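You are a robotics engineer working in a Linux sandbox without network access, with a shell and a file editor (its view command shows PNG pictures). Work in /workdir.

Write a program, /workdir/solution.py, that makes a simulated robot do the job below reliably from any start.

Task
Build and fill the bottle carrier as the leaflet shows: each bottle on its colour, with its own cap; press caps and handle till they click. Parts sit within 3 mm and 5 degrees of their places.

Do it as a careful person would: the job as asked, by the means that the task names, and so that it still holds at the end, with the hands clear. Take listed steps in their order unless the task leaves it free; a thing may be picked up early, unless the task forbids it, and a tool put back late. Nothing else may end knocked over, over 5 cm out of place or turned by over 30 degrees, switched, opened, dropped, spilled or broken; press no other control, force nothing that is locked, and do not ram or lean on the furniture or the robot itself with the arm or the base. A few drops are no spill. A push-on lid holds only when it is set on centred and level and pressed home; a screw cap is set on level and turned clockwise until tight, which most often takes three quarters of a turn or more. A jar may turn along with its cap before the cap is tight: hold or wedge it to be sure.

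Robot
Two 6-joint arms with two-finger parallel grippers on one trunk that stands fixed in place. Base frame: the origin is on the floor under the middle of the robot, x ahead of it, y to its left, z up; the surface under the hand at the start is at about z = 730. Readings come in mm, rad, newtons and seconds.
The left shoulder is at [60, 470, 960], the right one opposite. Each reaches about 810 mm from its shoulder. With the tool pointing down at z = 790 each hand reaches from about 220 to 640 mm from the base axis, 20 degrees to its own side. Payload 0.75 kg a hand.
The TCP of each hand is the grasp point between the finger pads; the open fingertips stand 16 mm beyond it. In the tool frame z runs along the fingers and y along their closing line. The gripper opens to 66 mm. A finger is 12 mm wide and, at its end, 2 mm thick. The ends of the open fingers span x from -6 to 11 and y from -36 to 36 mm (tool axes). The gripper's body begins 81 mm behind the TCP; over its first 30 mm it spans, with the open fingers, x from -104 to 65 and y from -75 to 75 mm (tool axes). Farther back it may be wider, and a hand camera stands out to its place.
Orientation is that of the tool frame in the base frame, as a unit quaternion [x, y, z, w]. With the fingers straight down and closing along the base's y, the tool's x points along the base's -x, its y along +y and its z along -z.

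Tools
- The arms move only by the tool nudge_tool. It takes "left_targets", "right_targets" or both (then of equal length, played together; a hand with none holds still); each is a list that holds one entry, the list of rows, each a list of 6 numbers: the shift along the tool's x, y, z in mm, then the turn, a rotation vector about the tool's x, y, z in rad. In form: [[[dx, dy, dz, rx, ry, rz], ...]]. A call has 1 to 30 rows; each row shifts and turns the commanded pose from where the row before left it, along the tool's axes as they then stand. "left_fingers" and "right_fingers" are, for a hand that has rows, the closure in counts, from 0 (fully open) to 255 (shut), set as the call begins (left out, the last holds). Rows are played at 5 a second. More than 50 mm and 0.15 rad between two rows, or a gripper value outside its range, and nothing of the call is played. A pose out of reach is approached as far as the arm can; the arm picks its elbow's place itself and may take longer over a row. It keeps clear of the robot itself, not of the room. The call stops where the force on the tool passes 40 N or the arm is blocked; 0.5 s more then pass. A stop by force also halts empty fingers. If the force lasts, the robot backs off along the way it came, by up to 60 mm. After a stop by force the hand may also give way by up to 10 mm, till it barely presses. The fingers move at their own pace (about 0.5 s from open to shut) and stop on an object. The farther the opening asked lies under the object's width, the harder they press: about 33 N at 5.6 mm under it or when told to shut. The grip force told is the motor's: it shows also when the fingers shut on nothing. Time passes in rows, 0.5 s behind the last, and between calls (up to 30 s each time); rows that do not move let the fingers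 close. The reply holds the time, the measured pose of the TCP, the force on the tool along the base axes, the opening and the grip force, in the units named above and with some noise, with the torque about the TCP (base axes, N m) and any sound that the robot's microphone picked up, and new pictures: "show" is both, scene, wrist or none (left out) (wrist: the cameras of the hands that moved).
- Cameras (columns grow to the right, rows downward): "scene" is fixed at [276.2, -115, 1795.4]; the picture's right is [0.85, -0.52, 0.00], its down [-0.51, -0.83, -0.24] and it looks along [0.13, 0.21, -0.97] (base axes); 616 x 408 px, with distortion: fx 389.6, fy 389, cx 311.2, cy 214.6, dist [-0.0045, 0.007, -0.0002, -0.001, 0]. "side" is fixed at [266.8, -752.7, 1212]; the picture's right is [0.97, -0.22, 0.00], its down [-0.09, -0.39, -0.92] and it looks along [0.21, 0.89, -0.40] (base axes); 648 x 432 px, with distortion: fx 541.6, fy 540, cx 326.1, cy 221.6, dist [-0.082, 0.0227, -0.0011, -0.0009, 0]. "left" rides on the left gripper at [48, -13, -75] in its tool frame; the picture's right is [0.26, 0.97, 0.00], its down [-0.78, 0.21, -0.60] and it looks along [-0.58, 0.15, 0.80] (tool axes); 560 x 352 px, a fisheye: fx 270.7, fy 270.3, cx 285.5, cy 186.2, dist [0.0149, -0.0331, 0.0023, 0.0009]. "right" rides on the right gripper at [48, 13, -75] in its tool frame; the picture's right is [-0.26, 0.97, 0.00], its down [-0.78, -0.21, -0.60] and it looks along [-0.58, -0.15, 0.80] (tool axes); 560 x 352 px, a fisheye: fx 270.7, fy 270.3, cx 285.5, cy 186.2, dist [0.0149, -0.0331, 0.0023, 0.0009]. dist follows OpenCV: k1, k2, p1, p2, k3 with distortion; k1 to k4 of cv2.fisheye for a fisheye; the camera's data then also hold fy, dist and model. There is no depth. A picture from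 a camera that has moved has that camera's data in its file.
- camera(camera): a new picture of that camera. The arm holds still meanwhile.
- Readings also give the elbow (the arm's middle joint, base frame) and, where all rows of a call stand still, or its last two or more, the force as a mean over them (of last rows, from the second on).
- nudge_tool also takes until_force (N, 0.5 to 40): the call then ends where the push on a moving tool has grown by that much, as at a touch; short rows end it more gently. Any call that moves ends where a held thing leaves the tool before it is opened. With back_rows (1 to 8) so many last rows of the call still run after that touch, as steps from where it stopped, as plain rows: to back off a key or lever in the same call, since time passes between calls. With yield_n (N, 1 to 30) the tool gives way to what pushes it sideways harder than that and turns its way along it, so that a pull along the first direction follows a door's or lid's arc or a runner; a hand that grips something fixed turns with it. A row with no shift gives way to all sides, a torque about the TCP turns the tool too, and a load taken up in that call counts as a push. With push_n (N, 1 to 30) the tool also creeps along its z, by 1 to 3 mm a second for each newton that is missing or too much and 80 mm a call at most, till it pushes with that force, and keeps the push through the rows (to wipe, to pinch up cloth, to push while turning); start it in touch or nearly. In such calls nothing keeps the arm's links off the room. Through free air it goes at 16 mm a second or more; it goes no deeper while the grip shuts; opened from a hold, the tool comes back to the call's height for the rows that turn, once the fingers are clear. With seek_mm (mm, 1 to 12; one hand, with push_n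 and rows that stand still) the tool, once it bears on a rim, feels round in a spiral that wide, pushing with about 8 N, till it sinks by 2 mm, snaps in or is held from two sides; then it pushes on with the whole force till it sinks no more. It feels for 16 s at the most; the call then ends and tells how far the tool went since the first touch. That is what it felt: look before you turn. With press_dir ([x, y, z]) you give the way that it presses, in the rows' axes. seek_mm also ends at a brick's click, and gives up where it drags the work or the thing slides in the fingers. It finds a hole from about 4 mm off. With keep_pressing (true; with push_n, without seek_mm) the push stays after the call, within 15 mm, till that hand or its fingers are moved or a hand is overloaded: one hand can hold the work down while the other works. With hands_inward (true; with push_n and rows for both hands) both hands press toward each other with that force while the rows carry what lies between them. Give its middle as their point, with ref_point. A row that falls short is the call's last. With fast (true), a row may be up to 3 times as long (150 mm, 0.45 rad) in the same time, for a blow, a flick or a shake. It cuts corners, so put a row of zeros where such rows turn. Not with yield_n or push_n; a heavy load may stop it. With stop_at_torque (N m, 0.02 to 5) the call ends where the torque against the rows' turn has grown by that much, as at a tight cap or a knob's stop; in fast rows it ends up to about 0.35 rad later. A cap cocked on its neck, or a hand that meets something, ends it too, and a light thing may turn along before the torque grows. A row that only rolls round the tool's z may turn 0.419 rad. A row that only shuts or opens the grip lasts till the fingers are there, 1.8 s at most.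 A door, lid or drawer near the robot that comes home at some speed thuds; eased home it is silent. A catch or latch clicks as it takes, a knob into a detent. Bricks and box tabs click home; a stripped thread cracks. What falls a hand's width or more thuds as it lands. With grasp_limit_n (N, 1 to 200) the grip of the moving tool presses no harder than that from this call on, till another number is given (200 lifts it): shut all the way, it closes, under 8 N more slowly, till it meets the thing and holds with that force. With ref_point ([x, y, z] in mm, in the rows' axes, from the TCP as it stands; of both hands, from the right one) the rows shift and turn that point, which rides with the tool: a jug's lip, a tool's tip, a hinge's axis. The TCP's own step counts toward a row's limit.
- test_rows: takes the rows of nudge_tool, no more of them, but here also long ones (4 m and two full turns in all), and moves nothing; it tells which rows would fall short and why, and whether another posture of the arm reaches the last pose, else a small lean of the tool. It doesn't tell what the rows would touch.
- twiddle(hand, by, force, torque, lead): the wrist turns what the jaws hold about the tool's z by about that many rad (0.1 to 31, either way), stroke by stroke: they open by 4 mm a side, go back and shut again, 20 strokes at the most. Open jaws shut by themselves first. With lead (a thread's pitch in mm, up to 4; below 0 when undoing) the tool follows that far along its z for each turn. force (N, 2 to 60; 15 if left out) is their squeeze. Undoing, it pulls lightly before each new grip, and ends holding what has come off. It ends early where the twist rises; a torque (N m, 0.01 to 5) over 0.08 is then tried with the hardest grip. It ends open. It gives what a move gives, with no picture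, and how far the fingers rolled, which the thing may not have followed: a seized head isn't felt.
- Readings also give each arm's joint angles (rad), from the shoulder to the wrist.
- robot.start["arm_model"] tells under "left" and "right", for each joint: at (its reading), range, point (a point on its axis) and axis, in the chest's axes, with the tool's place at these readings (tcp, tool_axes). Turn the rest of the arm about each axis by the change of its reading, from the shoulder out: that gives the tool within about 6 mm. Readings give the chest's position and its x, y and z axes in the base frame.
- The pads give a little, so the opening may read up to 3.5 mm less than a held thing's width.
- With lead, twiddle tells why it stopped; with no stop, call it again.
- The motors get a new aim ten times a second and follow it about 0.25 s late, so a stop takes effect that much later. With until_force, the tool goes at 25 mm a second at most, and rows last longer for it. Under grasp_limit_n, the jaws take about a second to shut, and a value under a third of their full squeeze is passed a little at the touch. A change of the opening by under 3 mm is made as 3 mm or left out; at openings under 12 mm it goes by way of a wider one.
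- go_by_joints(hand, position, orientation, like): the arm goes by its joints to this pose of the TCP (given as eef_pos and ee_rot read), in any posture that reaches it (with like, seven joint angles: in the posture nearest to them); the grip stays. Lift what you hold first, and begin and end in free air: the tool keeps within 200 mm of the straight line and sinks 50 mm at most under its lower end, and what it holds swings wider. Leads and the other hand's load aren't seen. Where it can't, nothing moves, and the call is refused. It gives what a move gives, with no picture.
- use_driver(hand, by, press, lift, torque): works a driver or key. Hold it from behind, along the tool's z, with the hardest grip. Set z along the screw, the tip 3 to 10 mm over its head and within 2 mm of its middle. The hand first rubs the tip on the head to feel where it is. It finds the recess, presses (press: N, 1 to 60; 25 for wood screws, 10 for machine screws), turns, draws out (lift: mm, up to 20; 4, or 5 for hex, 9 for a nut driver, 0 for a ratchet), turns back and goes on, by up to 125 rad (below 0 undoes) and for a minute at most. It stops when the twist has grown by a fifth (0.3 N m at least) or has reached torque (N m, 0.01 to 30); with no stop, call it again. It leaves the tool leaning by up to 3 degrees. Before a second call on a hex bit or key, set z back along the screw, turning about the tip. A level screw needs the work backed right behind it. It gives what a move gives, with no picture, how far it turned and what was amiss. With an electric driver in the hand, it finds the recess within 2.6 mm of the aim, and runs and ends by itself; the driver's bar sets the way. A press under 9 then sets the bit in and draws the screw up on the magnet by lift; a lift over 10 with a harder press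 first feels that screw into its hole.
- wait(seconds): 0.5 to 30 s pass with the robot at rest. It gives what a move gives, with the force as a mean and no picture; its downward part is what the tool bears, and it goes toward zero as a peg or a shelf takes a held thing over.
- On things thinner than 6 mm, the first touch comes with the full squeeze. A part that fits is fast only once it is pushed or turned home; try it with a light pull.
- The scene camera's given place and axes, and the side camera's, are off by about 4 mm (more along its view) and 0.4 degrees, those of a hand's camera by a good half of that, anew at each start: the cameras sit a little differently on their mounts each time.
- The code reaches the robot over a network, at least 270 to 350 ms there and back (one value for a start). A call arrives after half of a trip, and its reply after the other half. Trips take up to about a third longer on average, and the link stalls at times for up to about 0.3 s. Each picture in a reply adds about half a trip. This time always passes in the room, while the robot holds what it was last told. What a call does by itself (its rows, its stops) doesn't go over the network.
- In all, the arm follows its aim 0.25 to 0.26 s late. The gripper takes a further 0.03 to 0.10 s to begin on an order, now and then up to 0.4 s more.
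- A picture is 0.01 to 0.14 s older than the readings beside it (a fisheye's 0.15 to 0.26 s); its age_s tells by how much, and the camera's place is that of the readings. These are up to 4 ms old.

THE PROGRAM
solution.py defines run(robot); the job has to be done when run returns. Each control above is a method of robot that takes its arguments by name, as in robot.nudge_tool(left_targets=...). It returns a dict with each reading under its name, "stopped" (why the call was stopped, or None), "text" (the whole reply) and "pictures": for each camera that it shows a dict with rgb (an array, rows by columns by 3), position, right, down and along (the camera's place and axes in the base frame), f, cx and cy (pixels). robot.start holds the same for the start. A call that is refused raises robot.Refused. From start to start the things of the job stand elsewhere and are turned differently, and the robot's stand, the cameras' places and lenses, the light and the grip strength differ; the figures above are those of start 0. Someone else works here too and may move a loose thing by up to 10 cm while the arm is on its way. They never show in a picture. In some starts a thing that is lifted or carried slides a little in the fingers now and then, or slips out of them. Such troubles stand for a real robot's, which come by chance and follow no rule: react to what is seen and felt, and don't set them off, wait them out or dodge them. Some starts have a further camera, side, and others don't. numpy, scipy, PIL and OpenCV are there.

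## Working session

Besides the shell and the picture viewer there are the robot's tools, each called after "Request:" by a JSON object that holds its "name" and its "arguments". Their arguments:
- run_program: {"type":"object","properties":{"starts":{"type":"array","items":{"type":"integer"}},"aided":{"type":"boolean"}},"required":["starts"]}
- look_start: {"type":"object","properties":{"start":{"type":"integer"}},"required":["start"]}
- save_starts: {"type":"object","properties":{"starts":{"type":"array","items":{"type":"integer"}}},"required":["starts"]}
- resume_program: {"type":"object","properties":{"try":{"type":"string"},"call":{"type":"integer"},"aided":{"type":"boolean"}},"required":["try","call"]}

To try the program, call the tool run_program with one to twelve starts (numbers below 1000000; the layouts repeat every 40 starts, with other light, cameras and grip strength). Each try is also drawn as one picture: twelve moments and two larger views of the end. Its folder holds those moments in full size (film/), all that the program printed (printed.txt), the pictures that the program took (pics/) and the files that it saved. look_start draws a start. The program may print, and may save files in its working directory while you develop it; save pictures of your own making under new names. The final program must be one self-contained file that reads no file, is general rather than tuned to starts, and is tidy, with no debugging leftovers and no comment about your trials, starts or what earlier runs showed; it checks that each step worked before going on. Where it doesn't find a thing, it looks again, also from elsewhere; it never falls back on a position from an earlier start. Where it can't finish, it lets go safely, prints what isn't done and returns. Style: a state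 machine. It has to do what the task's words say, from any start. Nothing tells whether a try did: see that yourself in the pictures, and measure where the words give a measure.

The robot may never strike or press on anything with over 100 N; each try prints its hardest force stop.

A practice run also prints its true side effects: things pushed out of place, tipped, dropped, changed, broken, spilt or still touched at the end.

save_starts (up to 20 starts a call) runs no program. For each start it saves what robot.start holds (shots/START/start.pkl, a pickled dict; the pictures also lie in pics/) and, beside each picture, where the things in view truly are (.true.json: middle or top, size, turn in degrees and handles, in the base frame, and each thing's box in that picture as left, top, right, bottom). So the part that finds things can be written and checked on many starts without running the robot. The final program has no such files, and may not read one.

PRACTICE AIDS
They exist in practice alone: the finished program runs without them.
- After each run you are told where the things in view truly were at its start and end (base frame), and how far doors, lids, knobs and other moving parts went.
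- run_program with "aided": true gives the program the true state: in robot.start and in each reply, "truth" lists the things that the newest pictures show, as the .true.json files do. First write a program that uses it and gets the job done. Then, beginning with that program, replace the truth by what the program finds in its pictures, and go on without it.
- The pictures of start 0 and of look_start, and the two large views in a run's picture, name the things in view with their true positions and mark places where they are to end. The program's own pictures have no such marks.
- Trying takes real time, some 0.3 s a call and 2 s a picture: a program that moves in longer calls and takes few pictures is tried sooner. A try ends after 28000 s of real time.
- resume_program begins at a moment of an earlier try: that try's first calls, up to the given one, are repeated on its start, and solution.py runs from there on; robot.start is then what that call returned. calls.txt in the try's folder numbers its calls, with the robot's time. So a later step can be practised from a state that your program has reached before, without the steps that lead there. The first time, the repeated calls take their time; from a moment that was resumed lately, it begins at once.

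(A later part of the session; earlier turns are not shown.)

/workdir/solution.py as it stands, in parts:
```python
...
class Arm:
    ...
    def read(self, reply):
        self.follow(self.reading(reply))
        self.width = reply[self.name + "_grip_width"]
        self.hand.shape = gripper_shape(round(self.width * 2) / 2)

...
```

```bash
cd /workdir; cat dev/err.py dev/belerr.py; cd dev; OMP_NUM_THREADS=1 python belerr.py $(cd ../runs; ls -d 036_start{1,4,8,23,25,28,31,33,34,37} 031_start*) 2>&1 | tail -30
```

```text
"""bottle errors from the reported end positions: each line = start, base x y yaw, then x y of red orange yellow green blue purple"""
import sys,numpy as np
D=np.array([(64.*(i%3-1),33. if i<3 else -33.) for i in range(6)])
for l in sys.stdin:
    v=[float(x) for x in l.split()]
    if not v: continue
    s,bx,by,yaw=v[:4]; P=np.reshape(v[4:],(6,2)); best=None
    def err(a):
        R=np.array([[np.cos(a),-np.sin(a)],[np.sin(a),np.cos(a)]]); return (P-[bx,by])@R-[0,4.5]-D
    e=err(np.radians(yaw)); n=np.linalg.norm(e,axis=1)
    print(int(s),n.round(1),'max',n.max().round(1),'mean',e.mean(0).round(1))
"""the program's own end estimate of each bottle's error"""
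import sys,re,numpy as np
np.set_printoptions(suppress=True,precision=1,linewidth=200)
C='red orange yellow green blue purple'.split(); D=np.array([(64.*(i%3-1),33. if i<3 else -33.) for i in range(6)])
def ends(run):
    E={}
    for l in open(f'/workdir/runs/{run}/out.txt'):
        m=re.match(r'END (.*?) \[(.*?)\]',l)
        if m: E[m[1]]=np.array(m[2].split(),float)
    return E
def errs(run):
    E=ends(run); c=E['carrier']; a=np.radians(c[3]); R=np.array([[np.cos(a),-np.sin(a)],[np.sin(a),np.cos(a)]])
    return (np.array([E[k+' bottle'][:2] for k in C])-c[:2])@R-D, c
if __name__=='__main__':
  for run in sys.argv[1:]:
    e,c=errs(run); print(run[-7:],c[[0,1,3]],np.linalg.norm(e,axis=1),' '.join(f'({x:.1f},{y:.1f})' for x,y in e))
start40 [312.7  31.6 -88. ] [0.4 1.  0.4 1.9 0.5 0.9] (0.4,0.1) (0.1,1.0) (-0.1,0.4) (1.5,1.1) (-0.2,0.5) (-0.9,-0.0)
start41 [316.7  33.1  89.2] [1.4 0.8 1.4 0.1 0.5 0.4] (1.3,0.3) (0.4,-0.7) (-1.3,-0.5) (-0.0,0.1) (-0.3,-0.3) (0.2,0.4)
start42 [283.1  37.   88.3] [1.  0.8 0.8 0.9 1.4 1.4] (0.7,-0.7) (-0.4,-0.7) (-0.7,0.5) (-0.9,-0.0) (-1.4,0.2) (-0.4,1.4)
start43 [313.6  29.2 -87.1] [1.4 0.5 1.1 1.1 1.5 1.3] (1.1,-0.9) (0.5,-0.2) (1.0,-0.4) (1.1,0.0) (1.5,-0.3) (0.3,-1.3)
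start44 [310.5  25.  -88.9] [0.9 1.2 0.1 2.3 0.6 1.4] (-0.1,-0.9) (-1.2,-0.4) (-0.1,0.1) (-2.0,-1.1) (-0.6,-0.1) (-1.3,0.4)
start45 [310.2  23.3 -87.9] [1.5 1.1 1.6 0.8 1.  1.6] (-1.0,-1.1) (0.5,-1.0) (1.5,0.6) (-0.3,-0.8) (1.0,-0.4) (-0.2,-1.6)
start46 [314.1  24.8 -88.1] [1.9 1.9 0.7 1.9 1.9 1.5] (1.2,-1.4) (1.8,0.7) (-0.1,-0.7) (0.8,-1.7) (1.7,0.7) (0.8,-1.3)
start47 [320.5  17.5 -93. ] [1.4 1.1 0.6 1.3 0.3 1.1] (-1.4,0.0) (0.6,0.9) (0.4,0.4) (1.0,0.8) (0.0,-0.3) (-0.9,0.6)
start48 [301.6 -13.8 -85.7] [1.  0.5 1.4 1.  0.8 0.4] (-0.5,-0.9) (0.4,0.4) (0.6,1.3) (1.0,-0.2) (0.8,-0.1) (0.4,0.1)
start49 [311.7  14.3 -87.3] [0.3 1.1 1.1 1.3 0.5 1.3] (-0.0,-0.3) (0.9,-0.5) (0.7,-0.9) (1.3,-0.5) (-0.2,-0.4) (0.4,-1.3)
start50 [316.5  28.4 -87. ] [0.3 1.2 0.1 1.3 1.1 1. ] (0.2,0.1) (1.0,-0.7) (0.0,0.1) (1.3,0.0) (1.1,-0.1) (0.8,0.6)
start51 [312.8  29.8 -87.3] [1.4 0.3 0.5 0.7 1.  0.6] (0.5,1.3) (0.1,0.3) (0.2,0.4) (0.2,0.7) (0.9,-0.5) (0.1,0.5)
_start1 [313.4  29.3  88.6] [0.1 0.8 0.6 0.6 0.7 0.9] (0.1,-0.1) (0.8,-0.1) (0.1,0.6) (0.3,0.5) (-0.2,-0.7) (0.6,0.7)
start23 [312.6  23.2 -91.7] [1.  1.6 0.7 2.1 1.4 1.2] (1.0,-0.1) (-0.3,1.6) (0.6,-0.5) (2.1,-0.3) (-1.0,-1.0) (-0.3,-1.1)
start25 [316.3  24.7  96.3] [1.  0.5 0.5 0.9 0.7 0.5] (-0.9,-0.5) (0.4,0.2) (-0.5,-0.1) (0.8,0.3) (-0.5,0.6) (-0.3,-0.4)
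start28 [316.4   0.5  87.5] [1.2 0.6 1.1 1.4 1.8 1.1] (1.2,-0.2) (-0.4,0.5) (0.4,-1.1) (-0.7,-1.3) (-1.2,-1.4) (0.2,1.1)
start31 [311.1  -2.3  92.9] [0.1 0.8 1.6 0.9 0.7 1.4] (-0.0,-0.1) (-0.3,-0.7) (1.3,0.9) (0.8,-0.2) (-0.3,-0.6) (1.2,0.6)
start33 [312.5  19.9 -87. ] [0.9 1.1 0.2 0.8 1.3 1.3] (0.9,0.3) (0.6,-0.9) (0.2,0.1) (0.8,0.2) (-0.9,-0.9) (-1.1,-0.7)
start34 [312.6  26.2 -87.7] [0.5 1.6 1.6 0.6 1.9 0.2] (0.5,0.2) (1.4,0.8) (-1.4,0.8) (-0.2,0.5) (1.5,-1.2) (-0.1,0.2)
start37 [310.5  23.  -89.1] [1.2 1.  0.4 1.5 1.3 1.5] (-0.5,-1.1) (-1.0,-0.3) (-0.3,-0.3) (1.5,0.2) (1.3,-0.4) (0.1,-1.5)
_start4 [305.6  26.1 -89.7] [0.5 1.4 1.9 0.8 0.4 1.4] (-0.2,0.4) (-1.4,0.1) (-1.9,0.2) (0.7,0.4) (-0.1,0.4) (-1.3,-0.6)
_start8 [304.3 -13.4 -86.2] [0.3 1.3 2.  1.8 1.1 1.3] (0.2,0.2) (0.2,-1.2) (1.5,-1.3) (1.5,-1.0) (-1.1,-0.1) (0.2,-1.3)
```

```bash
cd /workdir; cp -r src src_036; cat src/*.py > solution.py; python -c "import ast;ast.parse(open('solution.py').read())"; wc solution.py; grep -n "open(\|pickle\|truth\|EMULATED" solution.py; tail -5 solution.py
```

```text
  2432  13890 117554 solution.py
        print("Not done: " + ", ".join(missing) if missing else "The carrier is built and filled.")


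def run(robot):
    Job(robot).run()
```

Request:
{"name": "run_program", "arguments": {"starts": [52,53,54,55,56,57,58,59,60,61,62,63]}}

```text
start 52: the program ran to its end; ended at 1230 s after 686 calls; force stops 0; side effects: none; picture: runs/037_start52/film.png
truly, at the start (base frame, mm): plywood carrier base middle [496.0, -13.0, 755.0], turned 2.0 degrees; long divider middle [584.0, -296.0, 766.0], turned -95.0 degrees; short divider middle [532.0, -247.0, 766.0], turned -95.0 degrees; short divider middle [478.0, -243.0, 766.0], turned -95.0 degrees; picnic name plate middle [492.0, -367.0, 765.0], turned -95.0 degrees; red juice bottle middle [575.0, 275.0, 789.0], turned -90.0 degrees; orange juice bottle middle [652.0, 351.0, 789.0], turned -90.0 degrees; yellow juice bottle middle [575.0, 199.0, 789.0], turned -90.0 degrees; green juice bottle middle [652.0, 199.0, 789.0], turned -90.0 degrees; blue juice bottle middle [575.0, 351.0, 789.0], turned -90.0 degrees; purple juice bottle middle [652.0, 275.0, 789.0], turned -90.0 degrees; red juice cap middle [513.0, 187.0, 744.0], turned -90.0 degrees; orange juice cap middle [384.0, 135.0, 738.0], turned -31.0 degrees; yellow juice cap middle [513.0, 327.0, 744.0], turned -90.0 degrees; green juice cap middle [429.0, 424.0, 738.0], turned -97.0 degrees; blue juice cap middle [456.0, 356.0, 744.0], turned -121.0 degrees
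truly, at the end (base frame, mm): plywood carrier base middle [322.0, -4.0, 755.0], turned 87.0 degrees; long divider middle [318.0, -4.0, 767.0], turned -93.0 degrees; short divider middle [316.0, -36.0, 767.0], turned 177.0 degrees; short divider middle [319.0, 28.0, 767.0], turned 177.0 degrees; picnic name plate middle [392.0, -8.0, 771.0], turned 87.0 degrees; red juice bottle middle [280.0, -68.0, 790.0], turned -152.0 degrees; orange juice bottle middle [285.0, -3.0, 790.0], turned -137.0 degrees; yellow juice bottle middle [288.0, 61.0, 790.0], turned -92.0 degrees; green juice bottle middle [346.0, -69.0, 790.0], turned -152.0 degrees; blue juice bottle middle [351.0, -6.0, 790.0], turned -122.0 degrees; purple juice bottle middle [354.0, 58.0, 790.0], turned -137.0 degrees; red juice cap middle [280.0, -68.0, 842.0], turned -94.0 degrees; orange juice cap middle [285.0, -3.0, 842.0], turned -18.0 degrees; yellow juice cap middle [288.0, 61.0, 842.0], turned -135.0 degrees; green juice cap middle [346.0, -69.0, 842.0], turned 126.0 degrees; blue juice cap middle [351.0, -6.0, 842.0], turned 162.0 degrees
The carrier is built and filled.

start 53: the program ran to its end; ended at 1231 s after 709 calls; force stops 0; side effects: none; picture: runs/037_start53/film.png
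truly, at the start (base frame, mm): plywood carrier base middle [509.0, 8.0, 755.0], turned -71.0 degrees; long divider middle [515.0, -290.0, 766.0], turned -93.0 degrees; short divider middle [462.0, -242.0, 766.0], turned -93.0 degrees; short divider middle [407.0, -239.0, 766.0], turned -93.0 degrees; picnic name plate middle [425.0, -363.0, 765.0], turned -93.0 degrees; red juice bottle middle [539.0, 294.0, 789.0], turned -91.0 degrees; orange juice bottle middle [617.0, 369.0, 789.0], turned -91.0 degrees; yellow juice bottle middle [538.0, 218.0, 789.0], turned -91.0 degrees; green juice bottle middle [615.0, 217.0, 789.0], turned -91.0 degrees; blue juice bottle middle [540.0, 370.0, 789.0], turned -91.0 degrees; purple juice bottle middle [616.0, 293.0, 789.0], turned -91.0 degrees; red juice cap middle [476.0, 207.0, 744.0], turned -91.0 degrees; orange juice cap middle [284.0, 212.0, 738.0], turned 137.0 degrees; yellow juice cap middle [478.0, 347.0, 744.0], turned -91.0 degrees; green juice cap middle [430.0, 384.0, 744.0], turned -91.0 degrees; blue juice cap middle [454.0, 278.0, 744.0], turned 93.0 degrees
truly, at the end (base frame, mm): plywood carrier base middle [307.0, 22.0, 755.0], turned -88.0 degrees; long divider middle [311.0, 22.0, 767.0], turned -88.0 degrees; short divider middle [310.0, 54.0, 767.0], turned -178.0 degrees; short divider middle [312.0, -10.0, 767.0], turned -178.0 degrees; picnic name plate middle [236.0, 19.0, 771.0], turned -88.0 degrees; red juice bottle middle [340.0, 88.0, 790.0], turned -118.0 degrees; orange juice bottle middle [344.0, 22.0, 790.0], turned -133.0 degrees; yellow juice bottle middle [344.0, -41.0, 790.0], turned -88.0 degrees; green juice bottle middle [276.0, 84.0, 790.0], turned -88.0 degrees; blue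 juice bottle middle [278.0, 20.0, 790.0], turned -118.0 degrees; purple juice bottle middle [281.0, -45.0, 790.0], turned -149.0 degrees; red juice cap middle [340.0, 88.0, 842.0], turned -70.0 degrees; orange juice cap middle [344.0, 22.0, 842.0], turned 107.0 degrees; yellow juice cap middle [344.0, -41.0, 842.0], turned -89.0 degrees; green juice cap middle [276.0, 84.0, 842.0], turned -88.0 degrees; blue juice cap middle [278.0, 20.0, 842.0], turned 51.0 degrees
The carrier is built and filled.

start 54: the program ran to its end; ended at 1307 s after 703 calls; force stops 0; side effects: none; picture: runs/037_start54/film.png
truly, at the start (base frame, mm): plywood carrier base middle [511.0, 8.0, 755.0], turned -15.0 degrees; long divider middle [576.0, -277.0, 766.0], turned -85.0 degrees; short divider middle [517.0, -237.0, 766.0], turned -85.0 degrees; short divider middle [462.0, -242.0, 766.0], turned -85.0 degrees; picnic name plate middle [498.0, -362.0, 765.0], turned -85.0 degrees; red juice bottle middle [575.0, 275.0, 789.0], turned -90.0 degrees; orange juice bottle middle [652.0, 351.0, 789.0], turned -90.0 degrees; yellow juice bottle middle [575.0, 199.0, 789.0], turned -90.0 degrees; green juice bottle middle [652.0, 199.0, 789.0], turned -90.0 degrees; blue juice bottle middle [575.0, 351.0, 789.0], turned -90.0 degrees; purple juice bottle middle [652.0, 275.0, 789.0], turned -90.0 degrees; red juice cap middle [513.0, 187.0, 744.0], turned -90.0 degrees; orange juice cap middle [372.0, 190.0, 738.0], turned -163.0 degrees; yellow juice cap middle [428.0, 414.0, 738.0], turned 179.0 degrees; green juice cap middle [453.0, 353.0, 744.0], turned 116.0 degrees; blue juice cap middle [513.0, 257.0, 744.0], turned -90.0 degrees
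truly, at the end (base frame, mm): plywood carrier base middle [313.0, 29.0, 755.0], turned -87.0 degrees; long divider middle [317.0, 29.0, 767.0], turned -87.0 degrees; short divider middle [316.0, 61.0, 767.0], turned -177.0 degrees; short divider middle [318.0, -4.0, 767.0], turned -177.0 degrees; picnic name plate middle [243.0, 25.0, 771.0], turned -87.0 degrees; red juice bottle middle [348.0, 95.0, 790.0], turned -102.0 degrees; orange juice bottle middle [351.0, 33.0, 790.0], turned -147.0 degrees; yellow juice bottle middle [353.0, -33.0, 790.0], turned -87.0 degrees; green juice bottle middle [282.0, 92.0, 790.0], turned -132.0 degrees; blue juice bottle middle [285.0, 27.0, 790.0], turned -117.0 degrees; purple juice bottle middle [288.0, -37.0, 790.0], turned -147.0 degrees; red juice cap middle [348.0, 95.0, 842.0], turned -56.0 degrees; orange juice cap middle [351.0, 33.0, 842.0], turned -160.0 degrees; yellow juice cap middle [353.0, -33.0, 842.0], turned -164.0 degrees; green juice cap middle [282.0, 92.0, 842.0], turned 44.0 degrees; blue juice cap middle [285.0, 27.0, 842.0], turned -133.0 degrees
The carrier is built and filled.

start 55: the program ran to its end; ended at 1306 s after 727 calls; force stops 0; side effects: none; picture: runs/037_start55/film.png
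truly, at the start (base frame, mm): plywood carrier base middle [494.0, 21.0, 755.0], turned 175.0 degrees; long divider middle [586.0, -261.0, 766.0], turned -91.0 degrees; short divider middle [532.0, -215.0, 766.0], turned -91.0 degrees; short divider middle [477.0, -214.0, 766.0], turned -91.0 degrees; picnic name plate middle [499.0, -337.0, 765.0], turned -91.0 degrees; red juice bottle middle [587.0, 279.0, 789.0], turned -92.0 degrees; orange juice bottle middle [666.0, 352.0, 789.0], turned -92.0 degrees; yellow juice bottle middle [585.0, 203.0, 789.0], turned -92.0 degrees; green juice bottle middle [662.0, 200.0, 789.0], turned -92.0 degrees; blue juice bottle middle [585.0, 365.0, 789.0], turned -8.0 degrees; purple juice bottle middle [664.0, 276.0, 789.0], turned -92.0 degrees; red juice cap middle [522.0, 192.0, 744.0], turned -92.0 degrees; orange juice cap middle [367.0, 177.0, 738.0], turned 60.0 degrees; yellow juice cap middle [526.0, 332.0, 744.0], turned -92.0 degrees; green juice cap middle [480.0, 370.0, 744.0], turned -92.0 degrees; blue juice cap middle [524.0, 262.0, 744.0], turned -92.0 degrees
truly, at the end (base frame, mm): plywood carrier base middle [322.0, 23.0, 755.0], turned 93.0 degrees; long divider middle [318.0, 23.0, 767.0], turned -87.0 degrees; short divider middle [320.0, -10.0, 767.0], turned -177.0 degrees; short divider middle [315.0, 54.0, 767.0], turned -177.0 degrees; picnic name plate middle [393.0, 27.0, 771.0], turned 93.0 degrees; red juice bottle middle [289.0, -42.0, 790.0], turned -133.0 degrees; orange juice bottle middle [286.0, 20.0, 790.0], turned -133.0 degrees; yellow juice bottle middle [281.0, 85.0, 790.0], turned -89.0 degrees; green juice bottle middle [355.0, -38.0, 790.0], turned -104.0 degrees; blue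 juice bottle middle [352.0, 24.0, 790.0], turned -34.0 degrees; purple juice bottle middle [348.0, 89.0, 790.0], turned -134.0 degrees; red juice cap middle [289.0, -42.0, 842.0], turned -89.0 degrees; orange juice cap middle [286.0, 20.0, 842.0], turned 63.0 degrees; yellow juice cap middle [281.0, 85.0, 842.0], turned -134.0 degrees; green juice cap middle [355.0, -38.0, 842.0], turned 136.0 degrees; blue juice cap middle [352.0, 24.0, 842.0], turned -134.0 degrees
The carrier is built and filled.

start 56: the program ran to its end; ended at 1294 s after 714 calls; force stops 0; side effects: none; picture: runs/037_start56/film.png
truly, at the start (base frame, mm): plywood carrier base middle [461.0, 15.0, 755.0], turned 26.0 degrees; long divider middle [588.0, -301.0, 766.0], turned -96.0 degrees; short divider middle [538.0, -250.0, 766.0], turned -96.0 degrees; short divider middle [483.0, -244.0, 766.0], turned -96.0 degrees; picnic name plate middle [495.0, -369.0, 765.0], turned -96.0 degrees; red juice bottle middle [580.0, 292.0, 789.0], turned -87.0 degrees; orange juice bottle middle [653.0, 372.0, 789.0], turned -87.0 degrees; yellow juice bottle middle [584.0, 216.0, 789.0], turned -87.0 degrees; green juice bottle middle [661.0, 221.0, 789.0], turned -87.0 degrees; blue juice bottle middle [576.0, 368.0, 789.0], turned -87.0 degrees; purple juice bottle middle [657.0, 296.0, 789.0], turned -87.0 degrees; red juice cap middle [523.0, 201.0, 744.0], turned -87.0 degrees; orange juice cap middle [455.0, 294.0, 744.0], turned -120.0 degrees; yellow juice cap middle [515.0, 341.0, 744.0], turned -87.0 degrees; green juice cap middle [465.0, 374.0, 744.0], turned -87.0 degrees; blue juice cap middle [519.0, 271.0, 744.0], turned -87.0 degrees
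truly, at the end (base frame, mm): plywood carrier base middle [326.0, 24.0, 755.0], turned 87.0 degrees; long divider middle [322.0, 24.0, 767.0], turned -93.0 degrees; short divider middle [320.0, -9.0, 767.0], turned 177.0 degrees; short divider middle [323.0, 55.0, 767.0], turned 177.0 degrees; picnic name plate middle [396.0, 20.0, 771.0], turned 87.0 degrees; red juice bottle middle [286.0, -39.0, 790.0], turned -120.0 degrees; orange juice bottle middle [288.0, 25.0, 790.0], turned -135.0 degrees; yellow juice bottle middle [292.0, 88.0, 790.0], turned -90.0 degrees; green juice bottle middle [353.0, -42.0, 790.0], turned -119.0 degrees; blue juice bottle middle [355.0, 22.0, 790.0], turned -120.0 degrees; purple juice bottle middle [358.0, 85.0, 790.0], turned 135.0 degrees; red juice cap middle [286.0, -39.0, 842.0], turned -89.0 degrees; orange juice cap middle [288.0, 25.0, 842.0], turned 173.0 degrees; yellow juice cap middle [292.0, 88.0, 842.0], turned -134.0 degrees; green juice cap middle [353.0, -42.0, 842.0], turned -90.0 degrees; blue juice cap middle [355.0, 22.0, 842.0], turned -120.0 degrees
The carrier is built and filled.

start 57: the program ran to its end; ended at 1309 s after 723 calls; force stops 0; side effects: none; picture: runs/037_start57/film.png
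truly, at the start (base frame, mm): plywood carrier base middle [490.0, 109.0, 755.0], turned 144.0 degrees; long divider middle [580.0, -185.0, 766.0], turned -90.0 degrees; short divider middle [525.0, -140.0, 766.0], turned -90.0 degrees; short divider middle [470.0, -140.0, 766.0], turned -90.0 degrees; picnic name plate middle [495.0, -263.0, 765.0], turned -90.0 degrees; red juice bottle middle [577.0, 382.0, 789.0], turned -91.0 degrees; orange juice bottle middle [656.0, 456.0, 789.0], turned -91.0 degrees; yellow juice bottle middle [575.0, 306.0, 789.0], turned -91.0 degrees; green juice bottle middle [652.0, 304.0, 789.0], turned -91.0 degrees; blue juice bottle middle [585.0, 473.0, 789.0], turned -4.0 degrees; purple juice bottle middle [654.0, 380.0, 789.0], turned -91.0 degrees; red juice cap middle [513.0, 296.0, 744.0], turned -91.0 degrees; orange juice cap middle [466.0, 333.0, 744.0], turned -91.0 degrees; yellow juice cap middle [516.0, 436.0, 744.0], turned -91.0 degrees; green juice cap middle [469.0, 473.0, 744.0], turned -91.0 degrees; blue juice cap middle [514.0, 366.0, 744.0], turned -91.0 degrees
truly, at the end (base frame, mm): plywood carrier base middle [324.0, 34.0, 755.0], turned 95.0 degrees; long divider middle [320.0, 34.0, 767.0], turned -85.0 degrees; short divider middle [322.0, 2.0, 767.0], turned -175.0 degrees; short divider middle [317.0, 66.0, 767.0], turned -175.0 degrees; picnic name plate middle [394.0, 40.0, 771.0], turned 94.0 degrees; red juice bottle middle [290.0, -33.0, 790.0], turned -131.0 degrees; orange juice bottle middle [285.0, 32.0, 790.0], turned -57.0 degrees; yellow juice bottle middle [281.0, 96.0, 790.0], turned -102.0 degrees; green juice bottle middle [357.0, -29.0, 790.0], turned -147.0 degrees; blue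 juice bottle middle [351.0, 36.0, 790.0], turned -44.0 degrees; purple juice bottle middle [348.0, 99.0, 790.0], turned -132.0 degrees; red juice cap middle [290.0, -33.0, 842.0], turned -103.0 degrees; orange juice cap middle [285.0, 32.0, 842.0], turned -42.0 degrees; yellow juice cap middle [281.0, 96.0, 842.0], turned -145.0 degrees; green juice cap middle [357.0, -29.0, 842.0], turned 92.0 degrees; blue juice cap middle [351.0, 36.0, 842.0], turned -132.0 degrees
The carrier is built and filled.

start 58: the program ran to its end; ended at 1224 s after 672 calls; force stops 0; side effects: none; picture: runs/037_start58/film.png
truly, at the start (base frame, mm): plywood carrier base middle [559.0, 108.0, 755.0], turned -95.0 degrees; long divider middle [580.0, -185.0, 766.0], turned -90.0 degrees; short divider middle [525.0, -140.0, 766.0], turned -90.0 degrees; short divider middle [470.0, -140.0, 766.0], turned -90.0 degrees; picnic name plate middle [495.0, -263.0, 765.0], turned -90.0 degrees; red juice bottle middle [576.0, 383.0, 789.0], turned -90.0 degrees; orange juice bottle middle [653.0, 460.0, 789.0], turned -90.0 degrees; yellow juice bottle middle [577.0, 307.0, 789.0], turned -90.0 degrees; green juice bottle middle [654.0, 308.0, 789.0], turned -90.0 degrees; blue juice bottle middle [576.0, 459.0, 789.0], turned -90.0 degrees; purple juice bottle middle [653.0, 384.0, 789.0], turned -90.0 degrees; red juice cap middle [515.0, 295.0, 744.0], turned -90.0 degrees; orange juice cap middle [369.0, 325.0, 738.0], turned 80.0 degrees; yellow juice cap middle [514.0, 435.0, 744.0], turned -90.0 degrees; green juice cap middle [466.0, 471.0, 744.0], turned -90.0 degrees; blue juice cap middle [514.0, 365.0, 744.0], turned -90.0 degrees
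truly, at the end (base frame, mm): plywood carrier base middle [302.0, 23.0, 755.0], turned -89.0 degrees; long divider middle [306.0, 23.0, 767.0], turned -89.0 degrees; short divider middle [306.0, 55.0, 767.0], turned -179.0 degrees; short divider middle [307.0, -10.0, 767.0], turned -179.0 degrees; picnic name plate middle [232.0, 22.0, 771.0], turned -89.0 degrees; red juice bottle middle [338.0, 87.0, 790.0], turned -118.0 degrees; orange juice bottle middle [339.0, 23.0, 790.0], turned -134.0 degrees; yellow juice bottle middle [339.0, -43.0, 790.0], turned -128.0 degrees; green juice bottle middle [271.0, 85.0, 790.0], turned -134.0 degrees; blue juice bottle middle [272.0, 21.0, 790.0], turned -134.0 degrees; purple juice bottle middle [272.0, -42.0, 790.0], turned -164.0 degrees; red juice cap middle [338.0, 87.0, 842.0], turned -73.0 degrees; orange juice cap middle [339.0, 23.0, 842.0], turned 48.0 degrees; yellow juice cap middle [339.0, -43.0, 842.0], turned -103.0 degrees; green juice cap middle [271.0, 85.0, 842.0], turned 136.0 degrees; blue juice cap middle [272.0, 21.0, 842.0], turned -150.0 degrees
The carrier is built and filled.

start 59: the program ran to its end; ended at 1497 s after 742 calls; force stops 0; side effects: none; picture: runs/037_start59/film.png
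truly, at the start (base frame, mm): plywood carrier base middle [577.0, 72.0, 755.0], turned -166.0 degrees; long divider middle [580.0, -185.0, 766.0], turned -90.0 degrees; short divider middle [525.0, -140.0, 766.0], turned -90.0 degrees; short divider middle [470.0, -140.0, 766.0], turned -90.0 degrees; picnic name plate middle [495.0, -263.0, 765.0], turned -90.0 degrees; red juice bottle middle [575.0, 375.0, 789.0], turned -90.0 degrees; orange juice bottle middle [652.0, 451.0, 789.0], turned -90.0 degrees; yellow juice bottle middle [575.0, 299.0, 789.0], turned -90.0 degrees; green juice bottle middle [652.0, 299.0, 789.0], turned -90.0 degrees; blue juice bottle middle [575.0, 451.0, 789.0], turned -90.0 degrees; purple juice bottle middle [652.0, 375.0, 789.0], turned -90.0 degrees; red juice cap middle [513.0, 287.0, 744.0], turned -90.0 degrees; orange juice cap middle [467.0, 235.0, 738.0], turned -176.0 degrees; yellow juice cap middle [513.0, 427.0, 744.0], turned -90.0 degrees; green juice cap middle [462.0, 430.0, 744.0], turned 82.0 degrees; blue juice cap middle [513.0, 357.0, 744.0], turned -90.0 degrees
truly, at the end (base frame, mm): plywood carrier base middle [310.0, 27.0, 755.0], turned -92.0 degrees; long divider middle [314.0, 27.0, 767.0], turned -92.0 degrees; short divider middle [315.0, 58.0, 767.0], turned 178.0 degrees; short divider middle [313.0, -6.0, 767.0], turned 178.0 degrees; picnic name plate middle [240.0, 30.0, 771.0], turned -92.0 degrees; red juice bottle middle [349.0, 90.0, 790.0], turned -121.0 degrees; orange juice bottle middle [348.0, 27.0, 790.0], turned -137.0 degrees; yellow juice bottle middle [346.0, -38.0, 790.0], turned -137.0 degrees; green juice bottle middle [284.0, 91.0, 790.0], turned -137.0 degrees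; blue juice bottle middle [281.0, 28.0, 790.0], turned -137.0 degrees; purple juice bottle middle [281.0, -35.0, 790.0], turned -152.0 degrees; red juice cap middle [349.0, 90.0, 842.0], turned -76.0 degrees; orange juice cap middle [348.0, 27.0, 842.0], turned -147.0 degrees; yellow juice cap middle [346.0, -38.0, 842.0], turned -92.0 degrees; green juice cap middle [284.0, 91.0, 842.0], turned 21.0 degrees; blue juice cap middle [281.0, 28.0, 842.0], turned -140.0 degrees
release: the long divider is not where it was left
The carrier is built and filled.

start 60: the program ran to its end; ended at 1466 s after 794 calls; force stops 0; side effects: none; picture: runs/037_start60/film.png
truly, at the start (base frame, mm): plywood carrier base middle [538.0, 132.0, 755.0], turned 176.0 degrees; long divider middle [569.0, -185.0, 766.0], turned -90.0 degrees; short divider middle [514.0, -141.0, 766.0], turned -90.0 degrees; short divider middle [459.0, -141.0, 766.0], turned -90.0 degrees; picnic name plate middle [484.0, -264.0, 765.0], turned -90.0 degrees; red juice bottle middle [584.0, 394.0, 789.0], turned -87.0 degrees; orange juice bottle middle [657.0, 474.0, 789.0], turned -87.0 degrees; yellow juice bottle middle [587.0, 318.0, 789.0], turned -87.0 degrees; green juice bottle middle [664.0, 322.0, 789.0], turned -87.0 degrees; blue juice bottle middle [580.0, 470.0, 789.0], turned -87.0 degrees; purple juice bottle middle [661.0, 398.0, 789.0], turned -87.0 degrees; red juice cap middle [526.0, 303.0, 744.0], turned -87.0 degrees; orange juice cap middle [330.0, 291.0, 738.0], turned 53.0 degrees; yellow juice cap middle [519.0, 443.0, 744.0], turned -87.0 degrees; green juice cap middle [469.0, 477.0, 744.0], turned -87.0 degrees; blue juice cap middle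 [523.0, 373.0, 744.0], turned -87.0 degrees
truly, at the end (base frame, mm): plywood carrier base middle [307.0, 33.0, 755.0], turned 92.0 degrees; long divider middle [303.0, 32.0, 767.0], turned -88.0 degrees; short divider middle [303.0, 0.0, 767.0], turned -178.0 degrees; short divider middle [302.0, 65.0, 767.0], turned -179.0 degrees; picnic name plate middle [377.0, 34.0, 771.0], turned 92.0 degrees; red juice bottle middle [272.0, -33.0, 790.0], turned -132.0 degrees; orange juice bottle middle [270.0, 31.0, 790.0], turned -56.0 degrees; yellow juice bottle middle [269.0, 95.0, 790.0], turned -131.0 degrees; green juice bottle middle [338.0, -30.0, 790.0], turned -147.0 degrees; blue juice bottle middle [335.0, 34.0, 790.0], turned -133.0 degrees; purple juice bottle middle [336.0, 97.0, 790.0], turned 138.0 degrees; red juice cap middle [272.0, -33.0, 842.0], turned -102.0 degrees; orange juice cap middle [270.0, 31.0, 842.0], turned 113.0 degrees; yellow juice cap middle [269.0, 95.0, 842.0], turned -148.0 degrees; green juice cap middle [338.0, -30.0, 842.0], turned -86.0 degrees; blue juice cap middle [335.0, 34.0, 842.0], turned -134.0 degrees
The carrier is built and filled.

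start 61: the program ran to its end; ended at 1355 s after 741 calls; force stops 0; side effects: none; picture: runs/037_start61/film.png
truly, at the start (base frame, mm): plywood carrier base middle [550.0, 7.0, 755.0], turned -89.0 degrees; long divider middle [569.0, -291.0, 766.0], turned -97.0 degrees; short divider middle [520.0, -239.0, 766.0], turned -97.0 degrees; short divider middle [466.0, -232.0, 766.0], turned -97.0 degrees; picnic name plate middle [475.0, -357.0, 765.0], turned -97.0 degrees; red juice bottle middle [588.0, 285.0, 789.0], turned -96.0 degrees; orange juice bottle middle [672.0, 353.0, 789.0], turned -96.0 degrees; yellow juice bottle middle [580.0, 209.0, 789.0], turned -96.0 degrees; green juice bottle middle [657.0, 202.0, 789.0], turned -96.0 degrees; blue juice bottle middle [595.0, 361.0, 789.0], turned -96.0 degrees; purple juice bottle middle [664.0, 278.0, 789.0], turned -96.0 degrees; red juice cap middle [517.0, 203.0, 744.0], turned -96.0 degrees; orange juice cap middle [330.0, 287.0, 738.0], turned 110.0 degrees; yellow juice cap middle [531.0, 343.0, 744.0], turned -96.0 degrees; green juice cap middle [477.0, 333.0, 744.0], turned 67.0 degrees; blue juice cap middle [524.0, 273.0, 744.0], turned -96.0 degrees
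truly, at the end (base frame, mm): plywood carrier base middle [308.0, 28.0, 755.0], turned -86.0 degrees; long divider middle [312.0, 28.0, 767.0], turned -87.0 degrees; short divider middle [310.0, 60.0, 767.0], turned -176.0 degrees; short divider middle [314.0, -4.0, 767.0], turned -177.0 degrees; picnic name plate middle [238.0, 23.0, 771.0], turned -86.0 degrees; red juice bottle middle [342.0, 95.0, 790.0], turned -123.0 degrees; orange juice bottle middle [344.0, 31.0, 790.0], turned -122.0 degrees; yellow juice bottle middle [350.0, -34.0, 790.0], turned -122.0 degrees; green juice bottle middle [276.0, 90.0, 790.0], turned -122.0 degrees; blue juice bottle middle [279.0, 26.0, 790.0], turned -122.0 degrees; purple juice bottle middle [284.0, -38.0, 790.0], turned -137.0 degrees; red juice cap middle [342.0, 95.0, 842.0], turned -62.0 degrees; orange juice cap middle [344.0, 31.0, 842.0], turned 82.0 degrees; yellow juice cap middle [350.0, -34.0, 842.0], turned -123.0 degrees; green juice cap middle [276.0, 90.0, 842.0], turned 22.0 degrees; blue juice cap middle [279.0, 26.0, 842.0], turned -136.0 degrees
grasp: the green cap is not as it was seen
The carrier is built and filled.

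start 62: the program ran to its end; ended at 2365 s after 472 calls; force stops 0; side effects: none; picture: runs/037_start62/film.png
truly, at the start (base frame, mm): plywood carrier base middle [520.0, -7.0, 755.0], turned 140.0 degrees; long divider middle [580.0, -285.0, 766.0], turned -90.0 degrees; short divider middle [525.0, -240.0, 766.0], turned -90.0 degrees; short divider middle [470.0, -240.0, 766.0], turned -90.0 degrees; picnic name plate middle [495.0, -363.0, 765.0], turned -90.0 degrees; red juice bottle middle [588.0, 277.0, 789.0], turned -94.0 degrees; orange juice bottle middle [671.0, 347.0, 789.0], turned -94.0 degrees; yellow juice bottle middle [582.0, 202.0, 789.0], turned -94.0 degrees; green juice bottle middle [659.0, 196.0, 789.0], turned -94.0 degrees; blue juice bottle middle [594.0, 353.0, 789.0], turned -94.0 degrees; purple juice bottle middle [665.0, 272.0, 789.0], turned -94.0 degrees; red juice cap middle [520.0, 194.0, 744.0], turned -94.0 degrees; orange juice cap middle [475.0, 234.0, 744.0], turned -94.0 degrees; yellow juice cap middle [530.0, 334.0, 744.0], turned -94.0 degrees; green juice cap middle [485.0, 373.0, 744.0], turned -94.0 degrees; blue juice cap middle [525.0, 264.0, 744.0], turned -94.0 degrees
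truly, at the end (base frame, mm): plywood carrier base middle [318.0, 26.0, 755.0], turned 92.0 degrees; long divider middle [314.0, 26.0, 767.0], turned -88.0 degrees; short divider middle [315.0, -7.0, 767.0], turned -178.0 degrees; short divider middle [313.0, 58.0, 767.0], turned -178.0 degrees; picnic name plate middle [389.0, 28.0, 783.0], turned 91.0 degrees; red juice bottle middle [588.0, 277.0, 789.0], turned -94.0 degrees; orange juice bottle middle [671.0, 347.0, 789.0], turned -94.0 degrees; yellow juice bottle middle [582.0, 202.0, 789.0], turned -94.0 degrees; green juice bottle middle [659.0, 196.0, 789.0], turned -94.0 degrees; blue juice bottle middle [594.0, 353.0, 789.0], turned -94.0 degrees; purple juice bottle middle [665.0, 272.0, 789.0], turned -94.0 degrees; red juice cap middle [520.0, 194.0, 744.0], turned -94.0 degrees; orange juice cap middle [475.0, 234.0, 744.0], turned -94.0 degrees; yellow juice cap middle [530.0, 334.0, 744.0], turned -94.0 degrees; green juice cap middle [485.0, 373.0, 744.0], turned -94.0 degrees; blue juice cap middle [525.0, 264.0, 744.0], turned -94.0 degrees
grasp: the name plate is not as it was seen
grasp: the name plate is not as it was seen
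grasp: the name plate is not as it was seen
grasp: the name plate is not as it was seen
grasp: the name plate is not as it was seen
grasp: the name plate is not as it was seen
Not done: name plate, red bottle, orange bottle, yellow bottle, green bottle, blue bottle, purple bottle, red cap, orange cap, yellow cap, green cap, blue cap, purple cap, handle

start 63: the program ran to its end; ended at 1355 s after 740 calls; force stops 0; side effects: none; picture: runs/037_start63/film.png
truly, at the start (base frame, mm): plywood carrier base middle [497.0, 48.0, 755.0], turned -159.0 degrees; long divider middle [535.0, -244.0, 766.0], turned -97.0 degrees; short divider middle [486.0, -192.0, 766.0], turned -97.0 degrees; short divider middle [431.0, -186.0, 766.0], turned -97.0 degrees; picnic name plate middle [441.0, -311.0, 765.0], turned -97.0 degrees; red juice bottle middle [525.0, 325.0, 789.0], turned -90.0 degrees; orange juice bottle middle [602.0, 401.0, 789.0], turned -90.0 degrees; yellow juice bottle middle [525.0, 249.0, 789.0], turned -90.0 degrees; green juice bottle middle [602.0, 249.0, 789.0], turned -90.0 degrees; blue juice bottle middle [525.0, 401.0, 789.0], turned -90.0 degrees; purple juice bottle middle [602.0, 325.0, 789.0], turned -90.0 degrees; red juice cap middle [463.0, 237.0, 744.0], turned -90.0 degrees; orange juice cap middle [306.0, 311.0, 738.0], turned 7.0 degrees; yellow juice cap middle [428.0, 401.0, 744.0], turned 22.0 degrees; green juice cap middle [382.0, 475.0, 738.0], turned 100.0 degrees; blue juice cap middle [463.0, 307.0, 744.0], turned -90.0 degrees
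truly, at the end (base frame, mm): plywood carrier base middle [302.0, 26.0, 755.0], turned -90.0 degrees; long divider middle [307.0, 26.0, 767.0], turned -91.0 degrees; short divider middle [307.0, 59.0, 767.0], turned 180.0 degrees; short divider middle [305.0, -6.0, 767.0], turned 179.0 degrees; picnic name plate middle [232.0, 26.0, 771.0], turned -90.0 degrees; red juice bottle middle [339.0, 89.0, 790.0], turned -121.0 degrees; orange juice bottle middle [339.0, 26.0, 790.0], turned -151.0 degrees; yellow juice bottle middle [339.0, -40.0, 790.0], turned -91.0 degrees; green juice bottle middle [273.0, 90.0, 790.0], turned -136.0 degrees; blue juice bottle middle [273.0, 27.0, 790.0], turned -120.0 degrees; purple juice bottle middle [273.0, -38.0, 790.0], turned -150.0 degrees; red juice cap middle [339.0, 89.0, 842.0], turned -77.0 degrees; orange juice cap middle [339.0, 26.0, 842.0], turned -25.0 degrees; yellow juice cap middle [339.0, -40.0, 842.0], turned -72.0 degrees; green juice cap middle [273.0, 90.0, 842.0], turned 87.0 degrees; blue juice cap middle [273.0, 27.0, 842.0], turned -120.0 degrees
grasp: the yellow cap is not as it was seen
The carrier is built and filled.
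```

```bash
cd /workdir/runs/037_start62; ls; ls pics | grep png | tr '\n' ' ' | cut -c1-1500; sed -n 1,3p calls.txt | cut -c1-300; awk 'NR>=150 && NR<=215' calls.txt | cut -c1-140
```

```text
calls.txt
film
film.png
pics
printed.txt
solution.py
000_left.png 000_right.png 000_scene.png 000_side.png 006_left.png 012_right.png 015_left.png 017_left.png 020_left.png 022_left.png 028_right.png 031_right.png 033_right.png 036_right.png 039_right.png 043_left.png 046_left.png 051_left.png 056_left.png 060_left.png 063_left.png 076_left.png 078_left.png 081_left.png 083_left.png 087_right.png 090_right.png 092_right.png 098_right.png 101_right.png 111_left.png 112_right.png 114_left.png 115_right.png 131_left.png 132_right.png 137_right.png 140_right.png 149_left.png 150_right.png 152_left.png 153_right.png 165_left.png 166_right.png 171_right.png 173_right.png 182_left.png 183_right.png 185_left.png 186_right.png 200_left.png 201_right.png 205_right.png 208_right.png 217_left.png 218_right.png 220_left.png 221_right.png 231_left.png 232_right.png 239_left.png 241_left.png 249_left.png 250_right.png 255_left.png 256_right.png 261_left.png 262_right.png 267_left.png 268_right.png 273_left.png 274_right.png 280_left.png 281_right.png 288_left.png 289_right.png 296_left.png 297_right.png 302_left.png 303_right.png 307_left.png 309_left.png 312_left.png 315_left.png 316_right.png 321_left.png 322_right.png 327_left.png 328_right.png 332_left.png 334_right.png 338_left.png 339_right.png 344_left.png 345_right.png 352_right.png 353_left.png 359_right.png 360_left.png 367_right.png 368_left.png 373_right.png 376_right.png 378_right.png 380_right.png 382_right.png 386_right.png 387_left.png 391_right.png 392_left.png 396_right.png 
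1 1.1 s go_by_joints
2 2.2 s nudge_tool
3 5.8 s nudge_tool
150 323.7 s camera
151 325.9 s nudge_tool
152 326.2 s camera
153 326.7 s camera
154 328.4 s nudge_tool
155 329.4 s nudge_tool
156 330.9 s nudge_tool
157 331.9 s nudge_tool
158 333.4 s nudge_tool
159 334.9 s nudge_tool
160 336.0 s nudge_tool
161 337.0 s nudge_tool
162 338.2 s nudge_tool
163 339.5 s nudge_tool
164 340.9 s nudge_tool
165 342.9 s nudge_tool
166 343.2 s camera
167 343.8 s camera
168 345.5 s go_by_joints
169 347.3 s nudge_tool
170 353.3 s nudge_tool
171 353.6 s camera
172 356.0 s nudge_tool
173 356.3 s camera
174 358.1 s nudge_tool
175 359.6 s nudge_tool
176 361.3 s nudge_tool
177 365.5 s nudge_tool
178 372.4 s nudge_tool
179 379.5 s nudge_tool
180 380.6 s go_by_joints
181 380.9 s camera
182 381.4 s camera
183 383.8 s nudge_tool
184 384.1 s camera
185 384.6 s camera
186 386.4 s nudge_tool
187 387.4 s nudge_tool
188 388.5 s nudge_tool
189 389.7 s nudge_tool
190 390.7 s nudge_tool
191 391.7 s nudge_tool
192 392.7 s nudge_tool
193 394.7 s nudge_tool
194 396.7 s nudge_tool
195 397.1 s camera
196 397.6 s camera
197 405.4 s nudge_tool
198 407.5 s nudge_tool
199 408.5 s go_by_joints
200 410.1 s nudge_tool
201 414.6 s nudge_tool
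202 414.9 s camera
203 417.5 s nudge_tool
204 417.8 s camera
205 419.7 s nudge_tool
206 422.0 s nudge_tool
207 425.4 s nudge_tool
208 426.9 s nudge_tool
209 431.3 s nudge_tool
210 432.8 s nudge_tool
211 433.2 s camera
212 433.7 s camera
213 468.2 s nudge_tool
214 471.1 s nudge_tool
215 475.7 s nudge_tool
```

View /workdir/runs/037_start62/film.png

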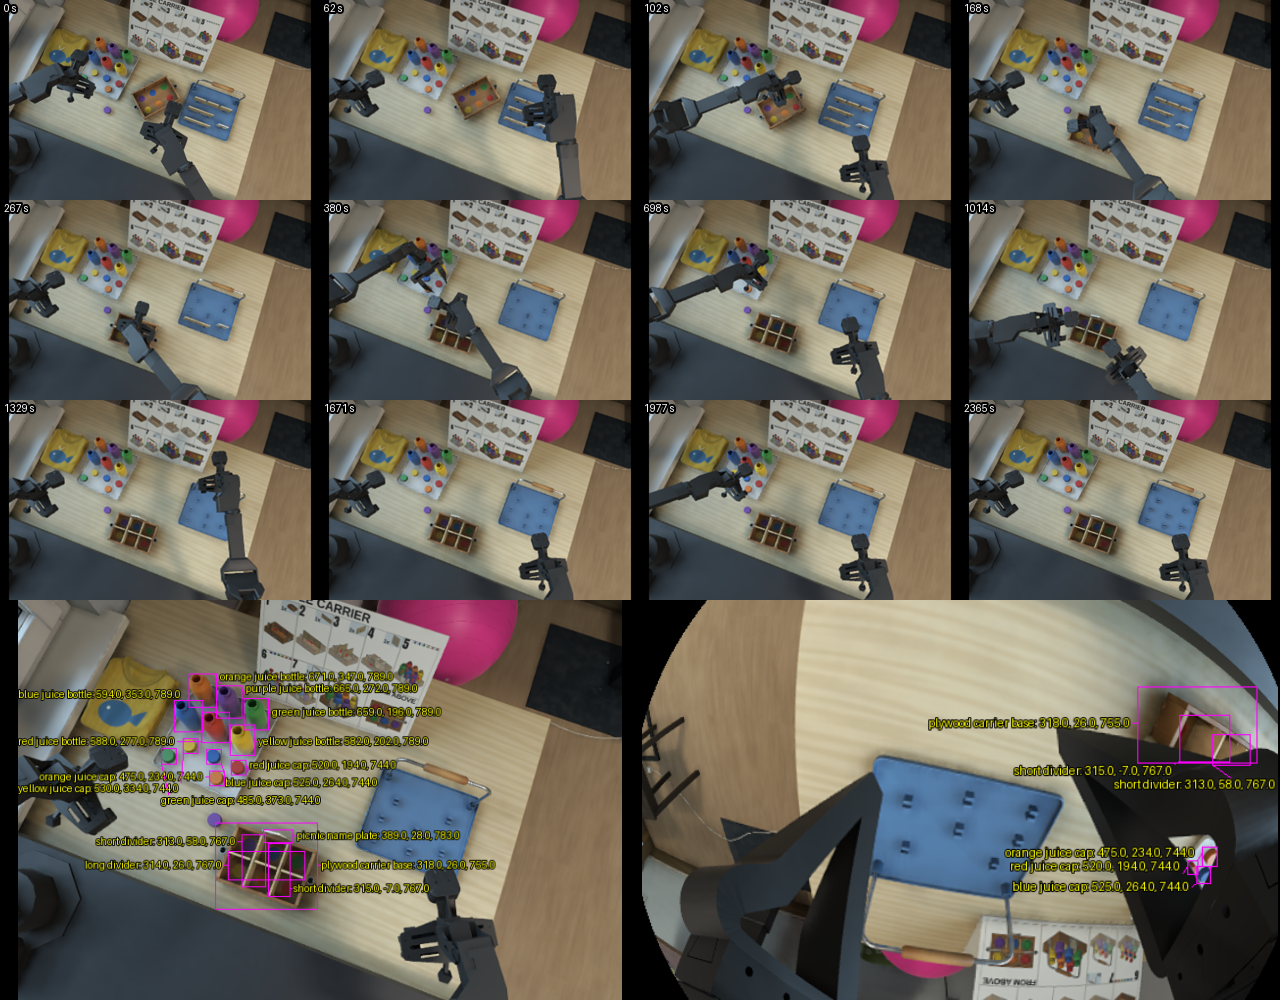

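```bash
cd /workdir; ls; wc -l src/*.py; cat src/*.py | cmp - solution.py && echo clean; ls runs | tail -30
```

```text
dev
pics
runs
shots
solution.py
src
src_028
src_029
src_031
src_035
src_036
start0
view
   118 src/a_geometry.py
   302 src/b_shapes.py
   351 src/c_belief.py
   413 src/d_arm.py
   281 src/e_parts.py
   146 src/f_search.py
   211 src/g_scene.py
   195 src/h_plan.py
   415 src/i_job.py
  2432 total
clean
035_start27
035_start29
035_start30
035_start32
035_start35
035_start36
036_start1
036_start23
036_start25
036_start28
036_start29
036_start31
036_start33
036_start34
036_start37
036_start38
036_start4
036_start8
037_start52
037_start53
037_start54
037_start55
037_start56
037_start57
037_start58
037_start59
037_start60
037_start61
037_start62
037_start63
```

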